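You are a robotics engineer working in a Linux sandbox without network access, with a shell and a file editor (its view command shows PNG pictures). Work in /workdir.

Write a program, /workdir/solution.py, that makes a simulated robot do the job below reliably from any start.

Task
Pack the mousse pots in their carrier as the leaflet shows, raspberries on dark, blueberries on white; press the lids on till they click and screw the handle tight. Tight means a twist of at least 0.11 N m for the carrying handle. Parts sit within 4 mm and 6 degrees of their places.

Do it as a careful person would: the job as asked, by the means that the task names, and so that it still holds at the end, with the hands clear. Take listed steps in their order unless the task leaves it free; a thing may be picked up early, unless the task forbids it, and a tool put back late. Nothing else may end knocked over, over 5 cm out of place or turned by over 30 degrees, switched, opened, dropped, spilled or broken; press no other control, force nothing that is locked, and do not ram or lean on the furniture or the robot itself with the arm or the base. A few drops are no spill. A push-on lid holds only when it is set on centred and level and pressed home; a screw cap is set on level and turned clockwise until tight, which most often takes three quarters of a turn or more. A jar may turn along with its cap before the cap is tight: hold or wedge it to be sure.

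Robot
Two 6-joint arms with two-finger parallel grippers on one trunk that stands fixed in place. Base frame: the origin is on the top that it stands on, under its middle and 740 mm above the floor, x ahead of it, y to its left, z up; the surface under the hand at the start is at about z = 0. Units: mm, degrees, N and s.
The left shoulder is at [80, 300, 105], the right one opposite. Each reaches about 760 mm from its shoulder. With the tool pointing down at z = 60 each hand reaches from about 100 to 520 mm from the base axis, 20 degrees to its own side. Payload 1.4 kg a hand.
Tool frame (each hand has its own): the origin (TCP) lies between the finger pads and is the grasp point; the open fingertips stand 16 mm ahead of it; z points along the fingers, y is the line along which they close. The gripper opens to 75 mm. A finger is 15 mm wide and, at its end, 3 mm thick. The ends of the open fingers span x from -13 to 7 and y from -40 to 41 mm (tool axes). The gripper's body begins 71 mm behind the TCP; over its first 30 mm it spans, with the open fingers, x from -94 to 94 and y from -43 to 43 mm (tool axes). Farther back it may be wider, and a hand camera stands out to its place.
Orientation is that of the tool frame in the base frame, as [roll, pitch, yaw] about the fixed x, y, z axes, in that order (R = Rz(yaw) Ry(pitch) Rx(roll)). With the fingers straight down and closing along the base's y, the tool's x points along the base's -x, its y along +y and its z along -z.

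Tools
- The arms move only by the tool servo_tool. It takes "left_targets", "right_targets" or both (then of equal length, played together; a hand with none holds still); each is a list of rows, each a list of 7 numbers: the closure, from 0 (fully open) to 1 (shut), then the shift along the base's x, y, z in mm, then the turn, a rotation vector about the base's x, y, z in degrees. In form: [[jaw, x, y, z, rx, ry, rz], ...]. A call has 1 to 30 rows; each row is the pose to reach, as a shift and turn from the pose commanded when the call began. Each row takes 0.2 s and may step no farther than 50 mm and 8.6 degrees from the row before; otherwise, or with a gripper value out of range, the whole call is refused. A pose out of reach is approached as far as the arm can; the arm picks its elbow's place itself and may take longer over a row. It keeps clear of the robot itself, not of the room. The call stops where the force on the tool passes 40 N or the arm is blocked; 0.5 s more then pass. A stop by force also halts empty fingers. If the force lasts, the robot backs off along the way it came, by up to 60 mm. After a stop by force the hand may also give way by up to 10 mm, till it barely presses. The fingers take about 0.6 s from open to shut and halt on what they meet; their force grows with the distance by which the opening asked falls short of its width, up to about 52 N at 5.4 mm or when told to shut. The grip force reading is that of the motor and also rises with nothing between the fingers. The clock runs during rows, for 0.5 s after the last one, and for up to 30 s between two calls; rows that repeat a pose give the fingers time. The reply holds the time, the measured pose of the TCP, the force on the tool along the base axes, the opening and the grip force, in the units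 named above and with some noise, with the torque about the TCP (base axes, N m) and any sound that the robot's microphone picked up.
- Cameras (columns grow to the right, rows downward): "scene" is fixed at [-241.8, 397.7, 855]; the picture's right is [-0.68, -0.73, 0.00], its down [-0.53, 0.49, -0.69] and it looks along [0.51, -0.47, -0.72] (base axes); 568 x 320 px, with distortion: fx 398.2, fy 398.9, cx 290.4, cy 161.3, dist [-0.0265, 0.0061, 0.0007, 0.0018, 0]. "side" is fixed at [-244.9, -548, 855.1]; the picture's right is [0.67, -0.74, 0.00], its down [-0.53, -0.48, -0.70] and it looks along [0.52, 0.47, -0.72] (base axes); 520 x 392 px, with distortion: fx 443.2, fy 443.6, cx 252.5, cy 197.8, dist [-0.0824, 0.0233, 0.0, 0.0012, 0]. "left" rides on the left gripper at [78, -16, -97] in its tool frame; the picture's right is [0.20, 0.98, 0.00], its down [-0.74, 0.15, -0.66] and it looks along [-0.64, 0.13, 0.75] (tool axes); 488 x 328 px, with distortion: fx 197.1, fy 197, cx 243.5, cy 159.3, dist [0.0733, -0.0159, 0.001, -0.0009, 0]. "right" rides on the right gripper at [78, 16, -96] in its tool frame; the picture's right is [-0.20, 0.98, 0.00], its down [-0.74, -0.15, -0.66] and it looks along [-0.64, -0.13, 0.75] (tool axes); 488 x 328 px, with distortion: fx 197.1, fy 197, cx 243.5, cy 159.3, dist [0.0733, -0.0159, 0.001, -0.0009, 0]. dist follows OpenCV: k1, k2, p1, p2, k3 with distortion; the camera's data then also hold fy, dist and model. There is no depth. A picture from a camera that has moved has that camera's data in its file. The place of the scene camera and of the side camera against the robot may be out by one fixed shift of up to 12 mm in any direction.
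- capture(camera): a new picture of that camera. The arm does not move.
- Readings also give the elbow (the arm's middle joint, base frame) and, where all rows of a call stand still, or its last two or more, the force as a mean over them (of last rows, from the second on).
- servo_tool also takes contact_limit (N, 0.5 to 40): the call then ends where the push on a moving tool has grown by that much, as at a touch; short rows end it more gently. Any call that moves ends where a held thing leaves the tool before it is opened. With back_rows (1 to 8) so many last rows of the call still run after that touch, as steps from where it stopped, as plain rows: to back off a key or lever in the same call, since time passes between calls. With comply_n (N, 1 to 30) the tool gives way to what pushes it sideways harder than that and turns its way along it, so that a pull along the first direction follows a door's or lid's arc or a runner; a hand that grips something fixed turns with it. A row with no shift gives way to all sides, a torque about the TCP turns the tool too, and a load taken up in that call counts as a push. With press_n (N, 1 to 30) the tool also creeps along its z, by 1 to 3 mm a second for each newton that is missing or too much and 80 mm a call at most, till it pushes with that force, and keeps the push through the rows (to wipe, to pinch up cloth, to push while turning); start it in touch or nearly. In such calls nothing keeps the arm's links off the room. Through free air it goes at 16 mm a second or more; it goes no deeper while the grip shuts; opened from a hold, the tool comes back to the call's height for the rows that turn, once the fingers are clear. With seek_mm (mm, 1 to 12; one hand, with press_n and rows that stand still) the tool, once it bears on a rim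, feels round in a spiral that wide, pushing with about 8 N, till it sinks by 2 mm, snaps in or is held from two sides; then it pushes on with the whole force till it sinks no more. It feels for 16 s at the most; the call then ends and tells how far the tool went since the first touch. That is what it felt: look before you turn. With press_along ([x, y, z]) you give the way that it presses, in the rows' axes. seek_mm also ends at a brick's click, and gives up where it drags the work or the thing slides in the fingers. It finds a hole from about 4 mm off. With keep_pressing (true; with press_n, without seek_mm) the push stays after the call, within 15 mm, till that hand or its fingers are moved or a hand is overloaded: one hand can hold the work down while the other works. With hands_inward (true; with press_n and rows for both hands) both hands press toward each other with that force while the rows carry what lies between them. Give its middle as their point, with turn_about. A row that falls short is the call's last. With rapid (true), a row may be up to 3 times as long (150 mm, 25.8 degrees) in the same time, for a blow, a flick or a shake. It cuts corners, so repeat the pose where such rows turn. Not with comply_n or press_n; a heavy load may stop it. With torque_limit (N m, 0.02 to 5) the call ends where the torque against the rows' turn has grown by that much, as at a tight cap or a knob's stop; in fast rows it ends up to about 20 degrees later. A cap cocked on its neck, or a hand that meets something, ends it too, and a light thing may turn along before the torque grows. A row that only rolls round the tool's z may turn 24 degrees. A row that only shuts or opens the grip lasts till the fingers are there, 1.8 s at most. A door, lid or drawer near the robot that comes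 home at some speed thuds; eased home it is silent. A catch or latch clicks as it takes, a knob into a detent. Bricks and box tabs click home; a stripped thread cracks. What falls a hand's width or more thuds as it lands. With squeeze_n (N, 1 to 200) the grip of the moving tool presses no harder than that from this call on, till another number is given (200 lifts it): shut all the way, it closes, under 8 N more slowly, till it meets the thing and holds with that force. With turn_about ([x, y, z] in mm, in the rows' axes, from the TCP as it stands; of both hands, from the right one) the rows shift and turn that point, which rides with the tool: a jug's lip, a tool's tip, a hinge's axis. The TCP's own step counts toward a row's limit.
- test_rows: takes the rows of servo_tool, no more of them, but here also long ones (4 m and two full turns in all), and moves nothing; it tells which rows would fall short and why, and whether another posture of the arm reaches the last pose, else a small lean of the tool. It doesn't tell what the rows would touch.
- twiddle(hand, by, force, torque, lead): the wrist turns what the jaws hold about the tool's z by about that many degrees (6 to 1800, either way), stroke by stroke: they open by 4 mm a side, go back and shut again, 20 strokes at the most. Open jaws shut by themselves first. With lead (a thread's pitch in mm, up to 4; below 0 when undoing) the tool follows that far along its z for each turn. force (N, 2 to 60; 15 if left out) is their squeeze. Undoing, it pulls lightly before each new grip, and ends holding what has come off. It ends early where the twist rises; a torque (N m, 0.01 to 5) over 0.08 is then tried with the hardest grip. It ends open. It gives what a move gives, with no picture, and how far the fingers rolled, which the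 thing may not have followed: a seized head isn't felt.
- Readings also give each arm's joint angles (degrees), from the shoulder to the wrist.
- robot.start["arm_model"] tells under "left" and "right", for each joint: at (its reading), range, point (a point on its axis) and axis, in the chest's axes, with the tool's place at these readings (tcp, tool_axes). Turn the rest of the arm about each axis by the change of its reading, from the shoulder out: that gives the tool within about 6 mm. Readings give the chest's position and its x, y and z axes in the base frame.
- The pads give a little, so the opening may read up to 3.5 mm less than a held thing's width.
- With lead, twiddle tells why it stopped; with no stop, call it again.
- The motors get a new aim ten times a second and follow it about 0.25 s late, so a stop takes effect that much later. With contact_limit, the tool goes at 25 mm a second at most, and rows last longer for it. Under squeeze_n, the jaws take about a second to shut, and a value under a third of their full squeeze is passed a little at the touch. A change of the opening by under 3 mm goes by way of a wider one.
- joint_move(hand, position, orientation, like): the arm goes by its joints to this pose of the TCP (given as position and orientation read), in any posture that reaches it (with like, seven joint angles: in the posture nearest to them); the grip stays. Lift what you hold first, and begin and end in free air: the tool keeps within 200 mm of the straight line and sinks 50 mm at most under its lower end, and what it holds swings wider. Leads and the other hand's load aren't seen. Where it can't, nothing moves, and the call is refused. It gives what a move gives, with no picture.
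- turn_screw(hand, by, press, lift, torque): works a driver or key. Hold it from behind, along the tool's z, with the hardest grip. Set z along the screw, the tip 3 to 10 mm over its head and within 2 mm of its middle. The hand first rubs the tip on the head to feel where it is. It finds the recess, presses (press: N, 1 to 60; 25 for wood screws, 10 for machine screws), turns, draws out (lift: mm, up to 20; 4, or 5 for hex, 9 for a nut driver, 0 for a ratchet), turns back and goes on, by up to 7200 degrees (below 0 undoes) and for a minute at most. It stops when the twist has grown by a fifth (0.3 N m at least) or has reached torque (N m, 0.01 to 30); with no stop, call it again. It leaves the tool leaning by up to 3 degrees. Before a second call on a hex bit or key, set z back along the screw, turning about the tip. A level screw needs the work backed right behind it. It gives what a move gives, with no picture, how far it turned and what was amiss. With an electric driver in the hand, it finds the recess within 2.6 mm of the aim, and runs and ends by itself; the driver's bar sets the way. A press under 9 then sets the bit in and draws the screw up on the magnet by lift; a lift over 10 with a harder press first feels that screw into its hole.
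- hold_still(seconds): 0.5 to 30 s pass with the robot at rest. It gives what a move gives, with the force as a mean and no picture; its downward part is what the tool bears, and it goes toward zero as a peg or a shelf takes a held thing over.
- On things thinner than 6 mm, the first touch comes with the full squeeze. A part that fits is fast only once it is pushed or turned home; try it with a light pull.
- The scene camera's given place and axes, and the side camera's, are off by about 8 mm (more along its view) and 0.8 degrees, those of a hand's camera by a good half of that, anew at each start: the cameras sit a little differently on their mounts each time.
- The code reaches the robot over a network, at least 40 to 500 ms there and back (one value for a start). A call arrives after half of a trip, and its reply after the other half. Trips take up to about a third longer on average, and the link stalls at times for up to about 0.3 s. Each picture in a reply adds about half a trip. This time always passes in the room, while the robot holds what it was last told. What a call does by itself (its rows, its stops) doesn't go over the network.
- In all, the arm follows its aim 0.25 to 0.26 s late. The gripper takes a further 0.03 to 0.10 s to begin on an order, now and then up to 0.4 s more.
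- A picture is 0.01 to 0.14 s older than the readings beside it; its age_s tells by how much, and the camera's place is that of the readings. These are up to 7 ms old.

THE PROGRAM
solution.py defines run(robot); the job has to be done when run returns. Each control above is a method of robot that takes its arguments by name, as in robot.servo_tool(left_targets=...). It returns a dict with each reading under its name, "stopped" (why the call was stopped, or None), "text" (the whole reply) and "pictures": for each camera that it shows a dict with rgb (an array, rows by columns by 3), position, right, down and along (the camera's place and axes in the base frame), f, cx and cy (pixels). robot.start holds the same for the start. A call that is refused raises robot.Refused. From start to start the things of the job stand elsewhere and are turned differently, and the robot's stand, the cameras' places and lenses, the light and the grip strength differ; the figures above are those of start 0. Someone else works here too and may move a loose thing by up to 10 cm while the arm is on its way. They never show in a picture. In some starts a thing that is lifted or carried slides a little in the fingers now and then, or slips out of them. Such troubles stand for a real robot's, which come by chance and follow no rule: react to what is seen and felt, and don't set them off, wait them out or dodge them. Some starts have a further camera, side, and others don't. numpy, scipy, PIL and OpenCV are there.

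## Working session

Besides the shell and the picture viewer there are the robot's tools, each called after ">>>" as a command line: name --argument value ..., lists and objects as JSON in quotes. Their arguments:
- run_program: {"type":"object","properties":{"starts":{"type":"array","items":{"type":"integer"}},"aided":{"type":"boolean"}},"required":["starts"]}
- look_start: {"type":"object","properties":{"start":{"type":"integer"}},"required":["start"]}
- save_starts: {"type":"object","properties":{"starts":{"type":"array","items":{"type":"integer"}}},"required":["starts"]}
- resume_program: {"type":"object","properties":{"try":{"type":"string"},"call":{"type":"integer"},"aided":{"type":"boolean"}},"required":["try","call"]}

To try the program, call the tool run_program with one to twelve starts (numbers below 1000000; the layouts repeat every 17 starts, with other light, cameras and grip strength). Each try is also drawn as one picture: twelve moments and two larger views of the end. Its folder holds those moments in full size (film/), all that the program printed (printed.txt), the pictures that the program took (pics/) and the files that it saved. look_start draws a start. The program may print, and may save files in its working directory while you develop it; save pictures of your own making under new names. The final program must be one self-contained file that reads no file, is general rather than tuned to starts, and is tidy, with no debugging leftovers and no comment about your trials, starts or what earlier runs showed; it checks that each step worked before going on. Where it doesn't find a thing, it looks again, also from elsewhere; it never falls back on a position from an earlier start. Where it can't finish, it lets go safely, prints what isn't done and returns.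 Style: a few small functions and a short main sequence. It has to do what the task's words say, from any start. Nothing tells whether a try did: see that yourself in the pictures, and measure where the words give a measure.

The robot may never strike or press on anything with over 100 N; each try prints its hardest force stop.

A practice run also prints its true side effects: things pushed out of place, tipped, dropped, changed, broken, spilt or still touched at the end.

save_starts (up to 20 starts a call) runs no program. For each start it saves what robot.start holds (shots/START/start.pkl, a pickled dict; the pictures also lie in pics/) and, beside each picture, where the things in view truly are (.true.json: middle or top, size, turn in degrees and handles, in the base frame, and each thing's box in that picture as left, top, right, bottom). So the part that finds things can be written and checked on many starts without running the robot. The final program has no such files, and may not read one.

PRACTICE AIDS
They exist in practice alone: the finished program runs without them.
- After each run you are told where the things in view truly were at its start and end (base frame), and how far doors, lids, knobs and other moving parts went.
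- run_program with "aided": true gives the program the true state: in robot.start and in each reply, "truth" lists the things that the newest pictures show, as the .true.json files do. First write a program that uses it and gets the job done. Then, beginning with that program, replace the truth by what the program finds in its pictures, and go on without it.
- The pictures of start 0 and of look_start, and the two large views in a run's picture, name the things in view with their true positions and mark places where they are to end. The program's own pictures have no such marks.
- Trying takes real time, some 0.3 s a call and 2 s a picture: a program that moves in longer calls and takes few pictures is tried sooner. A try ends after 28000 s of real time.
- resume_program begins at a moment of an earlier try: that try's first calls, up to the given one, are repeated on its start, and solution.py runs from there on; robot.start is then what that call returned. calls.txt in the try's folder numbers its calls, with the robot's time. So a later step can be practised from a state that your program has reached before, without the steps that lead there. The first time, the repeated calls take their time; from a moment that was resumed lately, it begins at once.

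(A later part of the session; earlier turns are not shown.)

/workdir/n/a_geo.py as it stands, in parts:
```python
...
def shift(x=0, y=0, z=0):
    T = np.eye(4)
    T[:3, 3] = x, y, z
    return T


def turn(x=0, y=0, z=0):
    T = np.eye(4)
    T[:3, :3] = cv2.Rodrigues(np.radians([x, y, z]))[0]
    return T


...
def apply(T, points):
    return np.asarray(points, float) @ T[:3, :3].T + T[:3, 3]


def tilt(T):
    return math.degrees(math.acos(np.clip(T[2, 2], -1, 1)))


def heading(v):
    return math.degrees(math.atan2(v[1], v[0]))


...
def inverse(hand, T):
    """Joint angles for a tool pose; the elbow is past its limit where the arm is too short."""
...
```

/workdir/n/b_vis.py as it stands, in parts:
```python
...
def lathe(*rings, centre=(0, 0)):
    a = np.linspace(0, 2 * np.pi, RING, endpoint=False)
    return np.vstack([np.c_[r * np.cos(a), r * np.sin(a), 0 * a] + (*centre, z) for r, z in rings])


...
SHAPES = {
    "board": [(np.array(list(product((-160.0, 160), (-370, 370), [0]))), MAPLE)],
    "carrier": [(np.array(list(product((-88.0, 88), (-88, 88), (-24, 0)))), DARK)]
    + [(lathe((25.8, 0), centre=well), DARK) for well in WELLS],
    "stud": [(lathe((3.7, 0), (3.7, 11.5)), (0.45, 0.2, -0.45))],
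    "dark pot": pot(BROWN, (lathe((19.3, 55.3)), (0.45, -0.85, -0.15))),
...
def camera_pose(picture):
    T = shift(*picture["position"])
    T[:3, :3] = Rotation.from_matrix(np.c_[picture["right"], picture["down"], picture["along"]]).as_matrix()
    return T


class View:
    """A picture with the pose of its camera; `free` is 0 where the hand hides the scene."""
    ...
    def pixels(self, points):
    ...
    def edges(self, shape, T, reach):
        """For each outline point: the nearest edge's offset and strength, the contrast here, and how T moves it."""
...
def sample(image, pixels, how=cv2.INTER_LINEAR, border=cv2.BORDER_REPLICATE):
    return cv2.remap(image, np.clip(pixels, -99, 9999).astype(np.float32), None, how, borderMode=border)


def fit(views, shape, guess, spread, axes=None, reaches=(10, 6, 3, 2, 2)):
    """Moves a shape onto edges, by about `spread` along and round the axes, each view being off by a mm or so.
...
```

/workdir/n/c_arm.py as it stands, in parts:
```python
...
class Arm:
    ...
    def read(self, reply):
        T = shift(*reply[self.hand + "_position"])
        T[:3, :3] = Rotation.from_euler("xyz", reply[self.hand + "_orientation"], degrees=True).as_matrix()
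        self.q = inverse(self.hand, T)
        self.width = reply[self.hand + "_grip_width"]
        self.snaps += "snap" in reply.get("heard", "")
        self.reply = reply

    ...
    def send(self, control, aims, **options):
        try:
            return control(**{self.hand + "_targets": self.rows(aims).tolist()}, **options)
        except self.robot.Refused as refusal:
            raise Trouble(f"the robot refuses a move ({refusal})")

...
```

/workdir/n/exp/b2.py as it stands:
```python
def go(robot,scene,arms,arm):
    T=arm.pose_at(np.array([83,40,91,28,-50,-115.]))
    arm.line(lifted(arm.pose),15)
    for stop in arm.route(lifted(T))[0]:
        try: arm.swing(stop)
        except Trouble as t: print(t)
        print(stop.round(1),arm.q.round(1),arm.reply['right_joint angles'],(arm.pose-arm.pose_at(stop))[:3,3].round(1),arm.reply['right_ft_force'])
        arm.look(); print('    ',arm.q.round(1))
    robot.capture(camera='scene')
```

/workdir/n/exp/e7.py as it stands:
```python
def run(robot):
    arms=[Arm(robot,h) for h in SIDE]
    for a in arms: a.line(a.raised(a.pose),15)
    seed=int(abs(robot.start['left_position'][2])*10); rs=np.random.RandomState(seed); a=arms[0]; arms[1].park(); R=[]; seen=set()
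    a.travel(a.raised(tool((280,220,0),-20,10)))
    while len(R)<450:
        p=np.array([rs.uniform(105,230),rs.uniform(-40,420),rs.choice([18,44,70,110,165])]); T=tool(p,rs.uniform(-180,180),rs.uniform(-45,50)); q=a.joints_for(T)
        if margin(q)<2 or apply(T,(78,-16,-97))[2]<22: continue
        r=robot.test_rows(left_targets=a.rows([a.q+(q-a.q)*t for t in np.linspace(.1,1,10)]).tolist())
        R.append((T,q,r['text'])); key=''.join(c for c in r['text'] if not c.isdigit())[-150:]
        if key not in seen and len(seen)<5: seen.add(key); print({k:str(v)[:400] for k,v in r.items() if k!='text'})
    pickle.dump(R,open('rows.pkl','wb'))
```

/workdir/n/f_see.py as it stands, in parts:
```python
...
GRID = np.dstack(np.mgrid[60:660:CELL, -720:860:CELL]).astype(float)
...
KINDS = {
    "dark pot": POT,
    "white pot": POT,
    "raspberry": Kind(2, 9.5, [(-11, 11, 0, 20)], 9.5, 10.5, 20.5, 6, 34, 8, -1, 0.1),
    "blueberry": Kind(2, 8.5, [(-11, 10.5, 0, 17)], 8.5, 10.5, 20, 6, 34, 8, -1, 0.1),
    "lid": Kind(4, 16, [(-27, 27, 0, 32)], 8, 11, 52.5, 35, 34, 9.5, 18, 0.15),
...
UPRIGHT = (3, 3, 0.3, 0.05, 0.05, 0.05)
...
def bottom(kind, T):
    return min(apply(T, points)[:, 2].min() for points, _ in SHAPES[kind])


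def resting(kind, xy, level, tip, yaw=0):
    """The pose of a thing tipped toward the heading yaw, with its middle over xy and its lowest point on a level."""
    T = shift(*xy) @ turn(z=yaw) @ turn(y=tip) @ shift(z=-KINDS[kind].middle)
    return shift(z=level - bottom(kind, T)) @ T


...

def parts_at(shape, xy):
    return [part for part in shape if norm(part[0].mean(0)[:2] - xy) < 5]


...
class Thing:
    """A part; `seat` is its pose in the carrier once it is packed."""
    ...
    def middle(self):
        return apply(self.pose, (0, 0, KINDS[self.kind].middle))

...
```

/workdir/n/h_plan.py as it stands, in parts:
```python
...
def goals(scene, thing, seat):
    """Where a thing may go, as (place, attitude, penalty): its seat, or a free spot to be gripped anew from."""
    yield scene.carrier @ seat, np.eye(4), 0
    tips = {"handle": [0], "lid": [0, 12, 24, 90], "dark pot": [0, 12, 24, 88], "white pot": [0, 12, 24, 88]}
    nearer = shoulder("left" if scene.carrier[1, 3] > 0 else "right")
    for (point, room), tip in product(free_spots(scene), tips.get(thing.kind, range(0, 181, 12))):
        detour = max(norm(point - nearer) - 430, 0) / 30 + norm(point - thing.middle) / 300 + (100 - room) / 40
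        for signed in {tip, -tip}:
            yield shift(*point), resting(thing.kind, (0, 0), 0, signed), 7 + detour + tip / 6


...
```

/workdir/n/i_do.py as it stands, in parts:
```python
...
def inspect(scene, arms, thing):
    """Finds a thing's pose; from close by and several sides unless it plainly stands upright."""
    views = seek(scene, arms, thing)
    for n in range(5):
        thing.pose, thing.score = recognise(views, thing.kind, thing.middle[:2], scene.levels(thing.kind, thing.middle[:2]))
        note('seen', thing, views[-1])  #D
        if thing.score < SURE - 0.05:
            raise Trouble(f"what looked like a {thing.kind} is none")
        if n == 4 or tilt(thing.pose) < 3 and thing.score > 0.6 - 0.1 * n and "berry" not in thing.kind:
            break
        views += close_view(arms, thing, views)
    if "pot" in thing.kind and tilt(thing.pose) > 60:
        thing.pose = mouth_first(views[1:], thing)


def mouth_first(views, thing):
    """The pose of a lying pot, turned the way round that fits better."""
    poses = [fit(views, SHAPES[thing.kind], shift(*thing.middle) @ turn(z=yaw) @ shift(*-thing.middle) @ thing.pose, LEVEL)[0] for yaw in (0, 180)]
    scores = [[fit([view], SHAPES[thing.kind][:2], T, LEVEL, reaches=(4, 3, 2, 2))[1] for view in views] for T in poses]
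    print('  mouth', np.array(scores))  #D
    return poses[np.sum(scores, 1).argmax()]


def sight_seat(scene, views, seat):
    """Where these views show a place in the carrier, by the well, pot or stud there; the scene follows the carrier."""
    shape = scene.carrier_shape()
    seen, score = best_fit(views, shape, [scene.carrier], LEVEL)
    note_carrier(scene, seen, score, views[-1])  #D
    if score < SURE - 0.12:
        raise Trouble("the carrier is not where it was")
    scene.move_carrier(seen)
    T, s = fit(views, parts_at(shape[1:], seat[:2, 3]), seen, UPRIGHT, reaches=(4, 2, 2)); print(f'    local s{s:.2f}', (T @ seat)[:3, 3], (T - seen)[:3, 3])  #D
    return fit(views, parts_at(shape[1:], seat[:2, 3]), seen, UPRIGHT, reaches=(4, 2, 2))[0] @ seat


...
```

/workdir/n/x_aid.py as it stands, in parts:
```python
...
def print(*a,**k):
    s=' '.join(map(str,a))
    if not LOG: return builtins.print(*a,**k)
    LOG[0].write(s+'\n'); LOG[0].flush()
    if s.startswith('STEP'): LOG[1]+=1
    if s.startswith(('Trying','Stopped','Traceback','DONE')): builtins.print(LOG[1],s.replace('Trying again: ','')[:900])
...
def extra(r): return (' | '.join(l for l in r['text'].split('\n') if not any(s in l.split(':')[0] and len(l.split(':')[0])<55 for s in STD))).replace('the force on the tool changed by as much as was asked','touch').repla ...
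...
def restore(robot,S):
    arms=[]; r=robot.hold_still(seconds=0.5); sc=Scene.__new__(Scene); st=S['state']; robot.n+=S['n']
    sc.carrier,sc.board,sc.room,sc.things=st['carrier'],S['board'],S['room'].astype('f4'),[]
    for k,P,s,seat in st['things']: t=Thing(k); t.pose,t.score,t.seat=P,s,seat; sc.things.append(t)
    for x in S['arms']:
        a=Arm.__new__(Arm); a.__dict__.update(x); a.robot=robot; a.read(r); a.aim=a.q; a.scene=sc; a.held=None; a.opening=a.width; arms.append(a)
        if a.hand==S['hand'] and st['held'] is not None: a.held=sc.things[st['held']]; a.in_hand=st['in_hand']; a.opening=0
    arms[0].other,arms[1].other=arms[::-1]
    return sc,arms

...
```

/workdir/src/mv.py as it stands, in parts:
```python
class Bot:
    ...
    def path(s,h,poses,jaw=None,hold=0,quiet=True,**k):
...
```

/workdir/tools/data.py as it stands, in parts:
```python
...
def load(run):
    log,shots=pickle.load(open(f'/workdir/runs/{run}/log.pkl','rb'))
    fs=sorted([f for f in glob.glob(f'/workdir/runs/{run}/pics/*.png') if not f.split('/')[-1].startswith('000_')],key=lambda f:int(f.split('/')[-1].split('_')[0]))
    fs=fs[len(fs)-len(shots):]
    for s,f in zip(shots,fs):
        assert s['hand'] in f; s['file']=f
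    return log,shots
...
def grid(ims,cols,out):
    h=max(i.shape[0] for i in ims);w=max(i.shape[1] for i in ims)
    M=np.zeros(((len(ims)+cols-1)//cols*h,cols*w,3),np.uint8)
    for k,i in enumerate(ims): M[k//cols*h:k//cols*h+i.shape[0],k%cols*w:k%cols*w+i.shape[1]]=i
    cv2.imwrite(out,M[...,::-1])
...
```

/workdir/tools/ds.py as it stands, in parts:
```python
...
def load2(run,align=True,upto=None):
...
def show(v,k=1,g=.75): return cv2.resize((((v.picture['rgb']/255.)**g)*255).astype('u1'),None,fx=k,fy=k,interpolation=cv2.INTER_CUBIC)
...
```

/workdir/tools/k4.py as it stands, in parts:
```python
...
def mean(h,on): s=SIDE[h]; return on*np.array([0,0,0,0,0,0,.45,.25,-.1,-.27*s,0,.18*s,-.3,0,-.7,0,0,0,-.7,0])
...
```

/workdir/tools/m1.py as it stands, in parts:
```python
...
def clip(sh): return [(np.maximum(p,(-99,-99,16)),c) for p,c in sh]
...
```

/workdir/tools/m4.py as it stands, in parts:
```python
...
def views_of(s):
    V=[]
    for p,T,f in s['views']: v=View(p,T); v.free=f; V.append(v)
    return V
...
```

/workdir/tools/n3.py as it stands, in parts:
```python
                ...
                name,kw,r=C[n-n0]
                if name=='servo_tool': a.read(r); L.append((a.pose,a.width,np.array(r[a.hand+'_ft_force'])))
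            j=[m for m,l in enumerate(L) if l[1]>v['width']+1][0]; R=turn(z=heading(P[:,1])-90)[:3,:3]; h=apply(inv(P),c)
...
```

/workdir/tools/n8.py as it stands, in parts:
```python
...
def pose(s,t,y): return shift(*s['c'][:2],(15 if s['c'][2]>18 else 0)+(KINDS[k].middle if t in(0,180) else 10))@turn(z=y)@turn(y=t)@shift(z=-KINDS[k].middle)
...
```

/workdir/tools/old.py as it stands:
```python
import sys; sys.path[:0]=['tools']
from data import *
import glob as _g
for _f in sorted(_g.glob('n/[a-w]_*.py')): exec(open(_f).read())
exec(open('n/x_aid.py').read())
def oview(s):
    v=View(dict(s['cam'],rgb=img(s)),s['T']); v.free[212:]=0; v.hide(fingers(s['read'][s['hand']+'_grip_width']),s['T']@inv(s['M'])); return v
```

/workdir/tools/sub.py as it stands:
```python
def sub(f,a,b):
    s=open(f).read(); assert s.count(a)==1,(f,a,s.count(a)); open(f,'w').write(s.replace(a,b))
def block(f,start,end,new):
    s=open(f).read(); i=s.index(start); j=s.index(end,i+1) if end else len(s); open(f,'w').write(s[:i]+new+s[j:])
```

```bash
cd /workdir && export OMP_NUM_THREADS=1 OPENBLAS_NUM_THREADS=1 && cat > /tmp/e.py <<'EOF'
import sys; sys.path[:0]=['tools']
from sub import *
s=open('n/i_do.py').read(); mf=s[s.index('def mouth_first'):s.index('def sight_seat')]
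sub('n/i_do.py',mf,'')
sub('n/f_see.py','def parts_at(',mf+'''def raspberry_match(view, T):
    """How closely a raspberry's outline, flat at its foot and pointed at its tip, follows the edges."""
    off, strength = view.edges(SHAPES["raspberry"], T, 3).T[:2]
    return np.minimum(strength / 0.12, 1) @ np.exp(-off**2) / (len(off) + 5)


def blueberry_match(view, T):
    """How much darker a blueberry's crown is than all round it."""
    crown = apply(T, lathe((2.7, 17.5)))
    back = view.pose[:3, 3] - crown.mean(0)
    facing = shift(*crown.mean(0)) @ turn(z=heading(back)) @ turn(y=heading((back[2], norm(back[:2]))))
    ring, halo = np.log(sample(view.rgb, view.pixels(np.array([crown, apply(facing, lathe((5, 0)))]))) @ (0.4, 0.4, 0.2) + 0.02)
    return np.clip(np.percentile(halo, 10) - np.percentile(ring, 40), -0.1, 0.3) * (back @ T[:3, 2] > -0.3 * norm(back))


def berry_pose(views, thing):
    """The pose of a berry, with its axis the way that these close views show it."""
    kind, shape = thing.kind, SHAPES[thing.kind]
    match, tips = (raspberry_match, (90, 120, 150)) if kind == "raspberry" else (blueberry_match, (36, 72, 111))
    poses = [resting(kind, thing.middle[:2], bottom(kind, thing.pose), *way) for way in [(0, 0), *product(tips, range(0, 360, 12))]]
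    scores = [np.mean([match(view, fit([view], shape, T, UPRIGHT, reaches=(4, 2))[0]) for view in views]) for T in poses]
    scores[0] += 0.04
    print(f'  axis {scores[0]:.2f} {max(scores[1:]):.2f}', round(tilt(poses[np.argmax(scores)])), round(heading(poses[np.argmax(scores)][:, 2])))  #D
    return fit(views, shape, poses[np.argmax(scores)], UPRIGHT, reaches=(4, 2, 2))[0]


def parts_at(''')
sub('n/i_do.py','''        thing.pose = mouth_first(views[1:], thing)
''','''        thing.pose = mouth_first(views[-4:], thing)
    if "berry" in thing.kind:
        thing.pose = berry_pose(views[-4:], thing)
''')
sub('n/h_plan.py','''    yield scene.carrier @ seat, np.eye(4), 0
''','''    if "berry" not in thing.kind or tilt(thing.pose) < 10:
        yield scene.carrier @ seat, np.eye(4), 0
''')
EOF
python3 /tmp/e.py; cat > tools/n10.py <<'EOF'
from m4 import *
import io,contextlib
from multiprocessing import Pool
cv2.setNumThreads(1)
S=pickle.load(open('v/berries.pkl','rb'))
def one(i):
    s=S[i]; th=Thing(s['kind']); th.pose=shift(*s['c'])@shift(z=-KINDS[th.kind].middle); o=io.StringIO()
    with contextlib.redirect_stdout(o): th.pose=berry_pose(views_of(s)[1:],th)
    return (i,s['run'][-2:],th.kind[0],s['t']['tilt'],int(s['c'][2]),*map(float,o.getvalue().split()[1:]),(th.middle-s['t']['centre']).round(1))
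R=Pool(2).map(one,range(len(S)))
for r in R:
    if r[3]>3 or r[5]-r[6]<.09: print(*r)
EOF
python3 tools/n10.py
```

```text
23 t8 b 112 9 -0.03 0.15 111.0 96.0 [-0.2 -0.   0.8]
24 t8 b 111 9 -0.04 0.08 111.0 96.0 [-0.4 -0.5  0.8]
27 t9 r 90 25 0.5 0.7 90.0 -48.0 [-0.4  0.1  0.5]
28 t9 r 90 25 0.46 0.67 90.0 -48.0 [-0.3 -0.4  0.7]
29 t9 r 90 25 0.54 0.73 90.0 -24.0 [ 0.2 -0.2  0.7]
30 t9 r 90 25 0.56 0.73 90.0 -24.0 [-0.6  0.1  1.7]
31 t9 r 90 25 0.56 0.75 90.0 -24.0 [-0.6  0.8  2.1]
32 t9 r 90 25 0.55 0.74 90.0 -24.0 [-0.2 -0.3  1.9]
34 11 r 90 10 0.54 0.71 90.0 0.0 [0.3 2.2 0.6]
47 11 r 90 10 0.45 0.63 90.0 0.0 [-0.1  2.6  1. ]
48 11 r 90 82 0.28 0.5 90.0 24.0 [-0.3  1.8 -0.7]
49 11 r 90 82 0.43 0.58 90.0 36.0 [-0.4  2.8 -0.2]
50 11 r 90 82 0.46 0.62 90.0 60.0 [-0.1  1.5  0.1]
51 11 r 90 83 0.54 0.61 90.0 72.0 [-0.4  1.8  0.2]
52 11 r 90 83 0.52 0.61 90.0 72.0 [-0.4  1.9  0.3]
53 11 r 90 83 0.51 0.58 90.0 84.0 [-0.6  2.4  0.2]
67 36 b 180 8 0.02 0.09 111.0 -108.0 [-0.5  0.1  0.5]
70 43 b 180 9 -0.06 0.08 111.0 -96.0 [-1.3 -0.3  2. ]
71 43 b 72 9 0.0 0.08 111.0 168.0 [-1.6 -0.2  1.6]
72 45 r 90 10 0.48 0.64 90.0 0.0 [0.8 2.2 1.5]
74 48 b 72 8 -0.04 0.12 72.0 -48.0 [ 0.3 -0.7  0.2]
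75 40 b 111 10 -0.05 0.13 111.0 180.0 [-0.5 -1.3  1.6]
76 42 b 112 9 -0.06 0.15 111.0 72.0 [ 0.2 -0.2  0.7]
```

```bash
cd /workdir && export OMP_NUM_THREADS=1 OPENBLAS_NUM_THREADS=1 && cat > /tmp/e.py <<'EOF'
import sys; sys.path[:0]=['tools']
from sub import *
block('n/f_see.py','def blueberry_match','def berry_pose','''def blueberry_match(view, T):
    """How much darker a blueberry's crown is than all round it; the more it faces the camera, the more is expected."""
    crown = apply(T, lathe((2.7, 17.5)))
    back = view.pose[:3, 3] - crown.mean(0)
    facing = shift(*crown.mean(0)) @ turn(z=heading(back)) @ turn(y=heading((back[2], norm(back[:2]))))
    pixels = view.pixels(np.array([crown, apply(facing, lathe((5, 0)))]))
    ring, halo = np.log(sample(view.rgb, pixels) @ (0.4, 0.4, 0.2) + 0.02)
    shown = facing[:, 2] @ T[:, 2]
    return (np.clip(np.percentile(halo, 10) - np.percentile(ring, 40), -0.1, 0.3) - 0.07 * max(shown, 0)) * (shown > -0.3)


''')
sub('n/f_see.py','scores[0] += 0.04','scores[0] += 0.025')
EOF
python3 /tmp/e.py; sed -i 's/r\[3\]>3 or r\[5\]-r\[6\]<.09/r[3]>3 and r[2]=="b" or r[3]<3 and r[5]-r[6]<.07/' tools/n10.py; python3 tools/n10.py; grep SCENE runs/022_start15/log.txt; HIDE="XX" ./lg 022_start15 2 | head -14;  ./lg 022_start15 2 | tail -22; ./lg 022_start15 4 | head -6
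```

```text
23 t8 b 112 9 -0.09 0.15 111.0 96.0 [-0.2 -0.   0.8]
24 t8 b 111 9 -0.1 0.08 111.0 96.0 [-0.4 -0.5  0.8]
37 11 b 0 8 0.21 0.14 0.0 0.0 [ 0.1 -1.  -1.1]
67 36 b 180 8 -0.05 0.08 111.0 -108.0 [-0.5  0.1  0.5]
70 43 b 180 9 -0.13 0.07 111.0 -96.0 [-1.3 -0.3  2. ]
71 43 b 72 9 -0.06 0.08 111.0 -36.0 [-1.2  0.1  1.7]
74 48 b 72 8 -0.12 0.11 72.0 -48.0 [ 0.3 -0.7  0.2]
75 40 b 111 10 -0.12 0.13 111.0 180.0 [-0.5 -1.3  1.6]
76 42 b 112 9 -0.13 0.15 111.0 72.0 [ 0.2 -0.2  0.7]
108 15 b 0 8 0.21 0.14 0.0 0.0 [-0.1  0.6 -0.8]
SCENE [334.2  38.6] 90 d[214. 441.  35.]T23s0.60 d[158. 315.  28.]T0s0.58 w[168. 228.  28.]T0s0.69 w[393. 408.  41.]T88s0.57 r[314. 446.   9.]T0s0.79 r[501. 145.  24.]T0s0.75 b[370. 190.  24.]T0s0.90 b[530. 278.   9.]T0s0.80 l[ 502. -268.   31.]T0s0.84 l[ 415. -305.   31.]T0s0.72 l[197.  59.  31.]T0s0.65 l[ 350. -182.   31.]T0s0.59 h[ 166. -121.    8.]T0s0.82
STEP ('dark pot', (-49, 49)) 182
 v36 seen [157.3 317.7 31.8] T20.6 s0.29 | err [-0.7 2.7 2.8] T0
Trying again: what looked like a dark pot is none.
 carrier s0.83 [-1.3 -0.3 -0. 0.1] | err [ 1.4 -1.4 -0. ]
 v39 seen [157.4 317.9 31.5] T20.2 s0.31 | err [-0.6 2.9 2.5] T0
Trying again: what looked like a dark pot is none.
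 carrier s0.83 [ 0.3 0.6 -0.1 0.1] | err [ 1.7 -0.9 -0.1]
 v42 seen [157.3 317.6 31.5] T19.6 s0.31 | err [-0.7 2.6 2.5] T0
Trying again: what looked like a dark pot is none.
 carrier s0.84 [-0.8 -0.6 0. -0.1] | err [ 0.9 -1.4 0. ]
 v45 seen [158.1 318.1 31.4] T20.7 s0.30 | err [0.1 3.1 2.4] T0
Trying again: what looked like a dark pot is none.
 carrier s0.84 [ 0.2 0.2 -0.1 0.1] | err [ 1.1 -1.2 -0.1]
 v48 seen [158.3 315.6 29. ] T0.0 s0.33 | err [ 0.3 0.6 -0. ] T0
Trying again: what looked like a dark pot is none.
 v54 seen [157.4 318.5 31.4] T20.6 s0.27 | err [-0.6 3.5 2.4] T0
Trying again: what looked like a dark pot is none.
 v57 seen [157.3 318.3 31.4] T20.7 s0.30 | err [-0.7 3.3 2.4] T0
Trying again: what looked like a dark pot is none.
 v60 seen [157.9 318. 31.4] T20.6 s0.29 | err [-0.1 3. 2.4] T0
Trying again: what looked like a dark pot is none.
 v63 seen [160.5 321.3 25.5] T88.0 s0.23 | err [ 2.5 6.3 -3.5] T0
Trying again: what looked like a dark pot is none.
 v66 seen [158.1 314.7 28.9] T0.0 s0.56 | err [ 0.1 -0.3 -0.1] T0
 plan left cost -21.9 lean -5 room 22 inset 0 goal [285. -11. 23.] tip 0 n 7 [ 22. -24. 143. 65. -2. -18.] [-61. 33. 75. 73. 2. 48.]
 v67 hover [156. 313.1 29. ] T0.0 s0.85 | err [-2. -1.9 -0. ] T0
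 #524 t832 grip [ 0.8 -0.5 -0.2 0.1 -0.1 -0.1] F [-0.4, 0.9, 2.3] w 51.2 
 v68 gripped [156.6 312.4 29. ] T0.0 s0.85 | err [-1.4 -2.6 -0. ] T0
 local s1.00 [285.87 -11. 23.61] [-0.17 -0.04 -0.1 ]
 v70 held 0.77/0.73 [-0.3 -0.1 -1.3 -0. 5.5 0. ] [286.3 -12.8 91.6] T0.6 s0.85 | err [ 1.3 -0.8 0.6] T0
 local s1.00 [284.21 -10.48 24.18] [-0.02 -0.09 -0. ]
 #543 t861 lip [ 0.2 -0.6 9. -0.1 -0.2 -0.1] F [0.3, -0.4, -0.8] w 51.2 
 #544 t862 down [ 0.5 -0.6 -0. -0.2 -0.1 -0.1] F [-0.5, -0.3, 1.1] w 51.2 
 v71 seat [284.4 -10.7 52.3] T0.0 s0.77 | err [ 0.4 -0.7 0.3] T0
 local s0.00 [284.38 -9.88 23.99] [0. 0. 0.]
 off 0.8 true [0. 0.] z52.0 T0
STEP ('white pot', (-49, -49)) 587
 v79 seen [384. 396.2 43.9] T0.0 s0.27 | err [57. 33.2 -0.1] T0
Trying again: what looked like a white pot is none.
 v82 seen [326. 364. 44.] T0.0 s0.67 | err [-1. 1. -0.] T0
 plan left cost -0.7 lean 15 room 22 inset 0 goal [383. -11. 23.] tip 0 n 6 [ 15. -2. 121. 47. 5. -26.] [-44. 35. 71. 58. -1. -5.]
 v83 hover [326. 363.4 44. ] T0.0 s0.68 | err [-1. 0.4 -0. ] T0
```

```bash
cd /workdir && W=230 ./lg 022_start13 1 | head -30; grep -n leant runs/022_start13/log.txt | cut -c1-200 | sed -n '1p;$p'; W=200 ./lg 022_start10 2 | head -16; W=200 ./lg 022_start16 2 | head -24
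```

```text
STEP ('dark pot', (49, -49)) 111
 v24 seen [304.6 298.2 28.8] T0.0 s0.87 | err [-0.4 0.2 -0.2] T0
 plan left cost 2.6 lean 35 room 22 inset 0 goal [ 454. -127. 23.] tip 0 n 14 [ -3. -29. 148. 24. 6. -9.] [-48. 49. 51. 42. 1. -3.]
 v25 hover [305.5 297.2 29.6] T0.0 s0.67 | err [ 0.5 -0.8 0.6] T0
 #128 t194 grip [ 0.1 0.9 -0.3 0.1 -0.1 0.2] F [0.1, -0.5, 1.5] w 51.3 
 v26 gripped [305.4 298.1 29.6] T0.0 s0.67 | err [0.4 0.1 0.6] T0
 local s0.00 [ 464.4 -120.73 23.06] [0. 0. 0.]
 v28 held 0.71/0.71 [0.4 0.1 0.4 0. 1. 0. ] [ 463. -122. 100.7] T0.7 s0.67 | err [ 3. -2. 1.7] T1
 local s0.97 [ 456.97 -127.05 23.8 ] [-0.19 0.26 0.36]
 #148 t217 MISS [ 3.9 -3.6 16.3 -0.7 -1.1 -0.1] F [-1.5, 3.0, -2.3] w 51.3 
 v29 held 0.68/0.67 [-0.9 -0.3 0.4 -0. 0.5 -0. ] [ 461.8 -130.9 105.2] T1.6 s0.67 | err [ 4.8 -7.9 2.2] T2
 local s0.98 [ 458.49 -131.97 24.51] [-0.5 0.66 1.03]
 #159 t228 MISS [-3.2 1.4 12.8 0.1 0.3 -0.2] F [-2.0, 1.9, -1.9] w 51.3 
Trying again: a pose is beyond the left arm's reach.
 #167 t241 set [-0.2 0.5 0.7 0. -0.2 0.2] F [-1.5, -1.0, 0.8] w 51.3 
 v31 seen [302.6 298.2 28.8] T0.0 s0.87 | err [-0.4 0.2 -0.2] T0
 plan left cost 1.5 lean 35 room 22 inset 0 goal [ 454. -128. 23.] tip 0 n 15 [ -2. -30. 149. 24. 4. -7.] [-48. 49. 51. 42. 1. -3.]
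 v32 gone [302.6 298.2 28.8] T0.0 s-0.01 | err [-62.4 5.2 -0.2] T0
Trying again: the dark pot is no longer where it was.
 v35 seen [365.2 292.8 28.9] T0.0 s0.85 | err [ 0.2 -0.2 -0.1] T0
 plan left cost 6.0 lean 35 room 22 inset 0 goal [ 454. -128. 23.] tip 0 n 18 [ 10. 14. 108. 67. -32. 112.] [-48. 49. 51. 42. 1. -3.]
 v36 hover [363.6 290.8 28.8] T0.0 s0.62 | err [-1.4 -2.2 -0.2] T0
 #218 t298 grip [ 0.7 0.2 0.3 -0.1 -0.1 -0.2] F [-0.6, 0.1, -0.7] w 51.3 
 v37 gripped [364.3 290.7 28.8] T0.0 s0.62 | err [-1.7 -2.3 -0.2] T0
 local s0.00 [ 465.28 -120.77 23.06] [0. 0. 0.]
 v39 held 0.70/0.71 [0.6 0.2 1.1 0. 0.3 0. ] [ 464.6 -122.1 96.1] T0.1 s0.62 | err [ 3.6 -2.1 1.1] T0
 local s0.97 [ 457.58 -127.66 23.65] [-0.17 0.2 0.3 ]
 #238 t321 MISS [-1.4 -1.2 14.6 -0.3 -0.2 -0.2] F [0.4, 0.2, -2.2] w 51.3 
 v40 held 0.68/0.67 [-0.2 -0.8 -0.3 -0. 0.9 0. ] [ 461.6 -130.2 105. ] T1.4 s0.62 | err [ 5.6 -5.2 3. ] T1
 local s0.98 [ 458.75 -130.35 24.38] [-0.39 0.55 0.82]
95:  ! #347 the left forearm leant on something, up to 20 N
122:  ! #375 the left forearm leant on something, up to 27 N | hardest press of base, trunk or arm so far: 43 N | stops so far: 2
STEP ('dark pot', (-49, 49)) 151
 v34 seen [136.3 55.9 27.1] T88.0 s0.70 | err [ 2.3 -0.1 1.1] T88
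 mouth [[0.83 0.83 0.85 0.76]
 [0.6 0.59 0.61 0.54]]
 plan left cost 13.7 lean -50 room 22 inset 0 goal [ 284. -137. 23.] tip 0 n 560 [-92. -22. 149. 31. 34. -90.] [-82. 46. 74. 57. 48. 89.]
 v35 hover [136.7 53.4 27.9] T88.0 s0.87 | err [ 2.7 -2.6 1.9] T88
 ! #210 stops so far: 1, the hardest at 40 N | stopped in row 1 (left hand): the force on the tool passed its limit at 40 N (the readings are from after the stop); the commanded pose is now the measur
 #210 t389 grip [ 1.2 2.7 0.1 0.6 -0.7 -0.2] F [-0.8, -0.2, 1.0] w 65.2 
Trying again: the fingers missed the dark pot.
 v41 seen [136.2 56. 27. ] T88.0 s0.72 | err [ 2.2 -0. 1. ] T88
 mouth [[0.83 0.85 0.71 0.79]
 [0.49 0.7 0.52 0.53]]
 plan right cost 15.2 lean -55 room 22 inset 0 goal [ 285. -135. 23.] tip 0 n 611 [ 90. 31. 87. 71. -29. 98.] [ 74. 6. 138. 41. -53. -77.]
 v42 hover [136.7 56.5 27.9] T88.0 s0.87 | err [2.7 0.5 1.9] T88
 #282 t522 grip [-0.4 2.8 2.1 0.6 0. 0.1] F [-0.5, 0.0, 0.0] w 52.2 
 v43 gripped [136.8 58.8 27.6] T88.0 s0.87 | err [1.8 1.8 1.6] T88
STEP ('dark pot', (-49, 49)) 159
 v30 seen [511.7 218.5 43.7] T0.0 s0.85 | err [-0.3 1.5 -0.3] T0
 plan left cost 0.6 lean 20 room 22 inset 0 goal [ 285. -109. 23.] tip 0 n 5 [-10. 30. 81. 45. -1. 2.] [-63. 33. 72. 50. 0. -5.]
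 v31 hover [511.7 215.1 43. ] T0.0 s0.77 | err [-0.3 -1.9 -1. ] T0
 #182 t271 grip [ 0.2 0.1 0. -0.1 -0. 0.3] F [-2.3, 0.0, 1.1] w 51.5 
 v32 gripped [511.8 215.2 43. ] T0.0 s0.77 | err [-0.2 -1.8 -1. ] T0
Trying again: the left arm was held up on its way.
Trying again: the left arm was held up on its way.
Trying again: the left arm was held up on its way.
 #203 t293 set [-1.1 0.4 1. 0.2 0.1 -0.2] F [1.1, -0.5, 0.9] w 51.5 
 v34 seen [509.7 217.9 43.6] T0.0 s0.86 | err [-0.3 1.9 -0.4] T0
 plan left cost -1.8 lean -10 room 22 inset 0 goal [ 285. -109. 23.] tip 0 n 8 [-19. 29. 84. 58. 9. 112.] [-72. 38. 66. 68. 9. 97.]
 v35 hover [511.3 215.2 43.5] T0.0 s0.82 | err [ 1.3 -0.8 -0.5] T0
 #230 t330 grip [-0.3 -0.2 -2.5 0.1 -0.1 -0.1] F [-0.7, 0.7, 0.2] w 51.0 
 v36 gripped [511.2 215.3 43.5] T0.0 s0.82 | err [ 1.2 -1.7 -0.5] T0
 local s1.00 [ 286.88 -108.74 24.16] [ 0.13 -0.1 -0.01]
 v38 held 0.78/0.78 [ 0.4 -0.2 -1.2 -0. 0.8 -0. ] [ 285.8 -108.8 91.8] T0.6 s0.82 | err [ 2.8 -0.8 3.8] T1
 local s0.99 [ 287.16 -109.56 25.11] [ 0.21 -0.14 -0.01]
 #249 t352 lip [-0.3 0.2 7.9 0.1 0. -0.1] F [0.3, -1.7, -1.0] w 51.0 
 #250 t354 down [ 0.3 -0.3 1.5 -0.3 -0.2 -0.1] F [0.3, -1.3, 0.9] w 51.0 
 v39 seat [ 286.5 -108.6 52.3] T0.0 s0.77 | err [ 2.5 -0.6 0.3] T0
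 local s0.00 [ 286.92 -109.01 24.55] [0. 0. 0.]
 off 0.6 true [0. 1.] z52.0 T0
```

```bash
cd /workdir && cat > cl <<'EOF'
#!/usr/bin/env python3
# cl RUN a b : list calls
import pickle,sys,numpy as np
np.set_printoptions(suppress=True,precision=1,linewidth=200)
exec(open('n/a_geo.py').read())
s=open('n/x_aid.py').read(); exec(s[s.index('STD='):s.index('def say')])
C=pickle.load(open(f'runs/{sys.argv[1]}/calls.pkl','rb')); last=None
for n in range(int(sys.argv[2]),int(sys.argv[3])+1):
    name,k,r=C[n]
    if name=='servo_tool':
        h=list(k)[0][:-8]; R=np.array(k[h+'_targets']); T=shift(*r[h+'_position']); T[:3,:3]=Rotation.from_euler('xyz',r[h+'_orientation'],degrees=True).as_matrix()
        print(' '.join(f"{n} {h[0]} {len(R)}r {R[-1,1:4]} {list(k.values())[1:] or ''} t{r['time_s']} p{T[:3,3]} q{inverse(h,T)} F{np.array(r[h+'_ft_force'])} w{r[h+'_grip_width']} {extra(r)[:110]}".split()).replace('[ ','[').replace(' ]',']'))
    elif name!=last and name!='hold_still': print(n,name)
    last=name
EOF
chmod +x cl; sed -n '60,100p' runs/022_start13/log.txt | grep "plan\|!\|Trying" | cut -c1-200| head -8; ./cl 022_start13 343 349; ./cl 022_start13 141 149; echo; ./cl 022_start16 185 200; echo; ./cl 022_start10 205 212
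```

```text
 plan left cost 0.7 lean 15 room 22 inset 0 goal [338. -54.  23.] tip 0 n 6 [  1. -29. 144.  49.   5. -18.] [-53.  35.  71.  57.  -1.   2.]
  ! #347 the left forearm leant on something, up to 20 N
  ! #348 the left forearm leant on something, up to 41 N | hardest press of base, trunk or arm so far: 41 N | stops so far: 1 | stopped in row 1 (left hand): the arm was blocked (forearm on something 
 plan left cost 1.3 lean 20 room 22 inset 0 goal [432. -31.  23.] tip 0 n 11 [-40. -44. 149.  56.  11. -35.] [-42.  42.  59.  56.  -1.   2.]
  ! #354 the left forearm leant on something, up to 14 N | hardest press of base, trunk or arm so far: 41 N | stops so far: 1
  ! #355 the left forearm leant on something, up to 11 N | hardest press of base, trunk or arm so far: 41 N | stops so far: 1
343 capture
344 test_rows
346 l 3r [0.7 1.7 59.4] t453.3 p[333.4 -63.9 182.] q[-52.9 38.1 39.9 81. -1. 1.9] F[-2. 2. -0.9] w75.1
347 l 16r [-195.9 301.7 -0.8] t457.1 p[141.6 232.2 175.6] q[-40.7 -41.2 118.1 84.7 3.6 -11.4] F[0.6 -2.7 1.9] w75.1 the left forearm leant on something, up to 20 N
348 l 1r [-1.8 2.1 4.4] t458.3 p[139.1 231.1 173.7] q[-40.9 -41. 118.5 84.8 2.6 -10.3] F[0.4 -0.3 0.] w75.1 the left forearm leant on something, up to 41 N | hardest press of base, trunk or arm so far: 41 N | stops so
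141 l 4r [-9.9 -8.6 -20.4] t209.7 p[451.8 -134.3 94.9] q[-45.9 52.6 40.2 50.9 -10.6 13.1] F[1.6 -1.3 0.1] w51.3
142 l 2r [0.9 -0.8 3.2] t210.7 p[451.4 -136.2 95.3] q[-46.1 52.5 40.5 50.4 -10.5 13.5] F[1.6 -1.7 -0.9] w51.3
143 l 2r [1.5 1.4 2.8] t211.7 p[451. -134.8 98.4] q[-46.1 51.4 41.9 49.7 -10.2 13.2] F[-0.1 1.3 -0.7] w51.3
144 l 2r [1.8 0.6 -5.9] t212.6 p[452.2 -134.2 101.] q[-46. 51.2 41.8 49.7 -10.2 13.2] F[-0.8 0.6 -1.6] w51.3
145 l 2r [-1.1 -2.3 -1.6] t213.6 p[451.9 -135.3 101.] q[-46.1 51.5 41.3 49.8 -10.1 13.2] F[0.3 0. -0.6] w51.3
146 l 2r [1.1 0.5 -1.6] t214.6 p[454.2 -136.9 103.2] q[-46.1 52.1 39.9 50.2 -10. 13.4] F[-2.1 2.3 -2.2] w51.3
147 l 5r [-0.5 0.2 -5.1] [8] t216.1 p[455.1 -137.8 95.4] q[-46.1 51.2 43.5 47.1 -9.9 13.3] F[1.2 -1.1 0.7] w51.3
148 l 1r [2.6 -2.7 4.8] t216.9 p[455.5 -138.2 95.8] q[-46.2 51.2 43.5 46.9 -9.8 13.4] F[-1.5 3. -2.3] w51.3
149 l 2r [-1.8 3. 24.7] t217.9 p[457.1 -138.3 132.1] q[-46. 57.8 22.4 61. -9.8 13.2] F[-1.5 0.9 -2.3] w51.3

185 l 5r [2.4 0.6 53.6] t274.1 p[511.1 212.9 108.3] q[-10.6 29.8 71.2 55.3 -1.2 1.7] F[-1.2 0.5 -1.2] w51.5
186 test_rows
187 l 5r [0.4 1.5 88.6] t276.1 p[543.9 208.6 214.1] q[-10.4 42.1 27.5 79.2 -1.3 1.8] F[-2.8 0.5 -3.8] w51.5
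188 test_rows
189 l 1r [0.6 -0.1 0.5] t277.3 p[513.5 214.3 191.7] q[-10.4 37.2 39.8 79.2 -1.3 1.8] F[3. -1. 1.2] w51.5
190 test_rows
191 l 1r [0.4 0.1 3.5] t278.5 p[531.1 211. 218.8] q[-10.4 39.1 31.1 79.6 -1.4 1.8] F[-1.7 0.4 -3.5] w51.5
192 l 2r [-20. 0.6 -18.8] t279.6 p[519.3 210.8 183.1] q[-10.7 41. 35. 81.5 -1.3 1.8] F[1.8 -0.5 -0.9] w51.5
193 l 4r [-6. 1. -76.] t281.1 p[487.6 215.3 107.9] q[-10.9 29.5 70.8 61.3 -1.2 1.3] F[1.7 0. -0.4] w51.5
194 test_rows
195 l 4r [-0.2 1.8 92.2] t282.9 p[490.4 215.9 197.4] q[-10.8 34.5 42.1 82.5 -1.1 1.2] F[0.1 0.2 -2.1] w51.5
196 l 1r [22.3 -3.9 6.] t283.8 p[532.4 209.6 217.6] q[-10.5 39.6 30.7 79.7 -1.3 1.7] F[-2. 0.6 -3.2] w51.5
197 l 5r [-18.9 0.5 -99.3] t285.4 p[492.3 214.1 106.1] q[-10.8 30.1 70.4 60.5 -1.5 1.8] F[2. -0.5 -1.] w51.5
198 l 5r [20.6 -1. -32.1] t287.1 p[509.2 212.3 72.7] q[-10.7 29.8 79.3 47.4 -1.2 1.4] F[0.9 -0.6 -2.] w51.5
199 l 2r [5.3 -1.1 5.1] t288.2 p[512.2 211.6 73.4] q[-10.9 29.7 79.4 46.6 -0.9 1.4] F[-1.2 0.8 -0.9] w51.5
200 l 2r [-0.7 -0.5 0.2] t289.2 p[513.3 211.8 74.] q[-10.7 29.8 79.3 46.5 -1.2 1.6] F[-0.7 0.2 -1.7] w51.5

205 l 2r [-0.5 -1.2 -0.9] t382.3 p[110.7 52.5 36.1] q[-91.7 -21.9 148.1 31.1 34.6 -90.] F[-1.5 3.3 7.5] w75.0
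206 l 2r [-0.5 -1.2 -1.] t383.6 p[111.1 52.6 36.] q[-91.6 -22. 148.1 30.9 34.5 -89.7] F[-2.3 3.8 9.2] w75.0
207 l 2r [-0.9 -1.3 -0.8] t384.9 p[110.7 52.6 36.] q[-92. -21.9 148.2 30.9 34.9 -89.9] F[-3.4 3.8 12.1] w75.0
208 l 2r [0. -1.2 -0.8] t386.2 p[110.8 52.9 36.] q[-92. -22. 148.3 31. 35. -90.1] F[-4.5 4.5 13.7] w75.0
209 l 2r [-0.9 -1.7 -0.8] t387.5 p[110.7 52.8 36.] q[-92. -22. 148.3 30.9 34.9 -90.1] F[-6.1 4.9 17.] w75.0
210 l 3r [0. 0. 0.] [30] t388.8 p[111.1 54.3 34.3] q[-92. -22. 148.6 30.8 35. -89.8] F[-0.8 -0.2 1.] w65.2 stops so far: 1, the hardest at 40 N | stopped in row 1 (left hand): the force on the tool passed its limit at
211 l 3r [0. 0. 0.] t390.5 p[111.1 50.3 36.9] q[-91.9 -22.1 148.4 30. 34.9 -89.8] F[-1.1 -1.1 0.3] w74.2 stops so far: 1, the hardest at 40 N
212 l 10r [2. 12.8 47.6] t393.4 p[113.4 67.3 77.4] q[-91.3 -30.2 143.1 43.2 34.7 -89.1] F[-0.2 -0.6 -0.4] w74.2 stops so far: 1, the hardest at 40 N
```

```bash
cd /workdir && export OMP_NUM_THREADS=1 && cat > tools/n11.py <<'EOF'
from ds import *
R=[]
for f in glob.glob('runs/02[2-9]*/calls.pkl'):
    C=pickle.load(open(f,'rb'))
    for a,b in zip(C[1:],C[2:]):
        if a[0]=='servo_tool' and b[0]=='hold_still':
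            h=list(a[1])[0][:-8]; q=a[2][h+'_joint angles']; R.append((q[3],q[4],q[1],45<a[2][h+'_grip_width']<55 and a[2][h+'_gripper_force']>10,norm(np.subtract(a[2][h+'_position'],b[2][h+'_position'])),len(a[1][h+'_targets'])))
R=np.array(R)
for lo,hi in zip([0,35,40,45,50,55,60,70,90,120],[35,40,45,50,55,60,70,90,120,180]):
    print(lo,*[(len(x),np.percentile(x,[50,90,100]).round(1)) for l in(0,1) for x in [R[(R[:,0]>=lo)&(R[:,0]<hi)&(R[:,3]==l),4]] if len(x)])
for s in (0,1,5,7,10,13,15,16):
    d=pickle.load(open(f'runs/022_start{s}/data.pkl','rb')); r=d['room']; print(s,[GRID[0,np.flatnonzero(r[i]>0).max(),1] for i in(0,60,90)],d['board'][1,3].round())
C=pickle.load(open('runs/022_start13/calls.pkl','rb'))
def pts(q):
    a=np.radians([q[1],q[1]+q[3]-90]); r=20+np.cumsum((264,60)*np.sin(a)); return (300-r*np.sin(np.radians(q[0]))).round()
L=[(*pts(c[2]['left_joint angles']),'leant' in c[2]['text'],*np.round(c[2]['left_joint angles'])[[0,1,3]]) for c in C[1:] if c[0]=='servo_tool' and 'left_targets' in c[1]]
print(np.array(sorted(set(L),key=lambda l:-max(l[:2]))[:24]).T.astype(int))
EOF
python3 tools/n11.py
```

```text
0 (9, array([0.2, 0.6, 0.9])) (14, array([0.5, 1.7, 2. ]))
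35 (19, array([0.2, 0.6, 0.8])) (8, array([0.2, 0.8, 1.1]))
40 (14, array([0.2, 0.5, 1.9])) (4, array([0.4, 0.9, 1.1]))
45 (20, array([0.1, 0.5, 2.4])) (10, array([0.2, 0.5, 0.5]))
50 (36, array([0.1, 0.8, 6.5])) (1, array([0., 0., 0.]))
55 (54, array([0.2, 0.5, 1.4])) (10, array([0.1, 0.4, 0.5]))
60 (108, array([0.1, 0.6, 5.1])) (22, array([0.2, 0.5, 1.2]))
70 (414, array([0.1, 0.5, 2.2])) (51, array([0.1, 0.5, 1.6]))
90 (505, array([0.1, 0.5, 1.7])) (64, array([0.1, 0.2, 2.2]))
120 (159, array([0.1, 0.5, 1.1])) (37, array([0. , 0.2, 0.5]))
0 [np.float64(544.0), np.float64(544.0), np.float64(544.0)] -75.0
1 [np.float64(544.0), np.float64(544.0), np.float64(544.0)] -66.0
5 [np.float64(832.0), np.float64(844.0), np.float64(844.0)] 240.0
7 [np.float64(548.0), np.float64(544.0), np.float64(540.0)] -75.0
10 [np.float64(496.0), np.float64(496.0), np.float64(492.0)] -90.0
13 [np.float64(492.0), np.float64(492.0), np.float64(492.0)] -111.0
15 [np.float64(648.0), np.float64(648.0), np.float64(648.0)] 39.0
16 [np.float64(548.0), np.float64(548.0), np.float64(548.0)] -59.0
[[400 405 404 404 403 403 403 403 402 401 388 313 314 313 314 314 313 313 313 313 313 312 312 312]
 [409 394 394 393 396 396 399 393 395 396 400 319 319 319 319 319 319 318 318 317 317 317 316 316]
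 [  1   1   1   1   1   1   1   1   1   1   1   0   0   0   0   0   0   0   0   0   0   0   0   0]
 [ 41  41  40  40  40  40  41  40  40  40  38  -9  -9  -9  -9 -10  -9  -9  -9 -10  -9  -9  -9  -9]
 [-41 -43 -43 -43 -42 -43 -42 -43 -42 -42 -38  14  14  14  14  14  14  14  14  12  13  12  12  12]
 [118 149 149 149 142 142 138 149 143 139 110 109 108 108 109 107 107 107 109 101 104 104 104 101]]
```

```bash
cd /workdir && export OMP_NUM_THREADS=1 && rm -f v/*.png; python3 - <<'EOF'
import sys; sys.path[:0]=['tools']
from ds import *
C=pickle.load(open('runs/022_start13/calls.pkl','rb'))
print(extra(C[348][2]))
for n in range(346,378):
    if C[n][0]=='servo_tool' and 'left_targets' in C[n][1] and ('leant' in C[n][2]['text']) and n%2: print(n,C[n][2]['left_elbow'],C[n][2]['left_joint angles'],extra(C[n][2])[:60])
print(glob.glob('runs/022_start13/film/*'),C[360][2]['time_s'])
V,arms,d=load2('022_start13',False,12)
ims=[]
for v in V[2:4]:
    im=show(v)
    for y,col in((430,(255,0,0)),(460,(0,255,0)),(492,(0,0,255))):
        for x in range(60,600,15): cv2.circle(im,tuple(v.pixels(np.array([x,y,0.])).round().astype(int).tolist()),1,col,-1)
    ims.append(im)
S=pickle.load(open('shots/13/start.pkl','rb'))
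for c in('scene','side'):
    if c in S['pictures']:
        v=View(S['pictures'][c],camera_pose(S['pictures'][c])); im=show(v)
        for y,col in((430,(255,0,0)),(460,(0,255,0)),(492,(0,0,255))):
            for x in range(-100,600,25): cv2.circle(im,tuple(v.pixels(np.array([x,y,0.])).round().astype(int).tolist()),1,col,-1)
        ims.append(cv2.resize(im,(488,328))); print(c,v.pose[:3,3])
grid(ims,2,'v/a.png')
EOF
```

```text
the left forearm leant on something, up to 41 N | hardest press of base, trunk or arm so far: 41 N | stops so far: 1 | stopped in row 1 (left hand): the arm was blocked (forearm on something outside); the commanded pose is now the measured one
347 [-57.1, 400.1, 304.0] [40.7, -41.2, 0.0, 118.1, 84.7, 93.6, 11.4] the left forearm leant on something, up to 20 N
357 [-60.8, 402.9, 299.8] [40.5, -42.5, 0.0, 142.2, 62.9, 101.4, 35.2] the left forearm leant on something, up to 21 N | hardest pr
359 [-60.9, 403.1, 299.0] [40.2, -42.7, 0.0, 142.4, 62.7, 100.7, 34.4] the left forearm leant on something, up to 27 N | hardest pr
361 [-62.1, 403.1, 298.7] [40.2, -42.7, 0.0, 142.3, 62.8, 100.6, 34.5] the left forearm leant on something, up to 36 N | hardest pr
363 [-61.0, 402.1, 300.2] [40.3, -42.4, 0.0, 142.6, 62.7, 100.2, 34.7] the left forearm leant on something, up to 41 N | hardest pr
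365 [-61.9, 404.0, 298.1] [40.4, -43.0, 0.0, 149.2, 56.6, 101.8, 35.4] the left forearm leant on something, up to 18 N | hardest pr
367 [-61.9, 404.0, 298.1] [40.5, -43.1, 0.0, 149.1, 56.3, 101.2, 35.1] the left forearm leant on something, up to 30 N | hardest pr
369 [-61.8, 404.0, 297.0] [40.5, -43.2, 0.0, 149.0, 56.4, 101.4, 35.1] the left forearm leant on something, up to 40 N | hardest pr
373 [-62.0, 401.0, 300.1] [39.6, -42.4, 0.0, 139.4, 64.6, 101.2, 35.2] the left forearm leant on something, up to 42 N | hardest pr
375 [-52.0, 388.1, 313.1] [38.4, -37.9, 0.0, 110.2, 83.6, 100.9, 34.4] the left forearm leant on something, up to 27 N | hardest pr
['runs/022_start13/film/06_535s.png', 'runs/022_start13/film/08_913s.png', 'runs/022_start13/film/03_135s.png', 'runs/022_start13/film/11_1530s.png', 'runs/022_start13/film/00_0s.png', 'runs/022_start13/film/10_1318s.png', 'runs/022_start13/film/02_87s.png', 'runs/022_start13/film/05_349s.png', 'runs/022_start13/film/07_740s.png', 'runs/022_start13/film/09_1071s.png', 'runs/022_start13/film/04_250s.png', 'runs/022_start13/film/01_33s.png'] 468.3
scene [-159.1 -470.5  892.2]
side [-321.5  448.1 1168.1]
```

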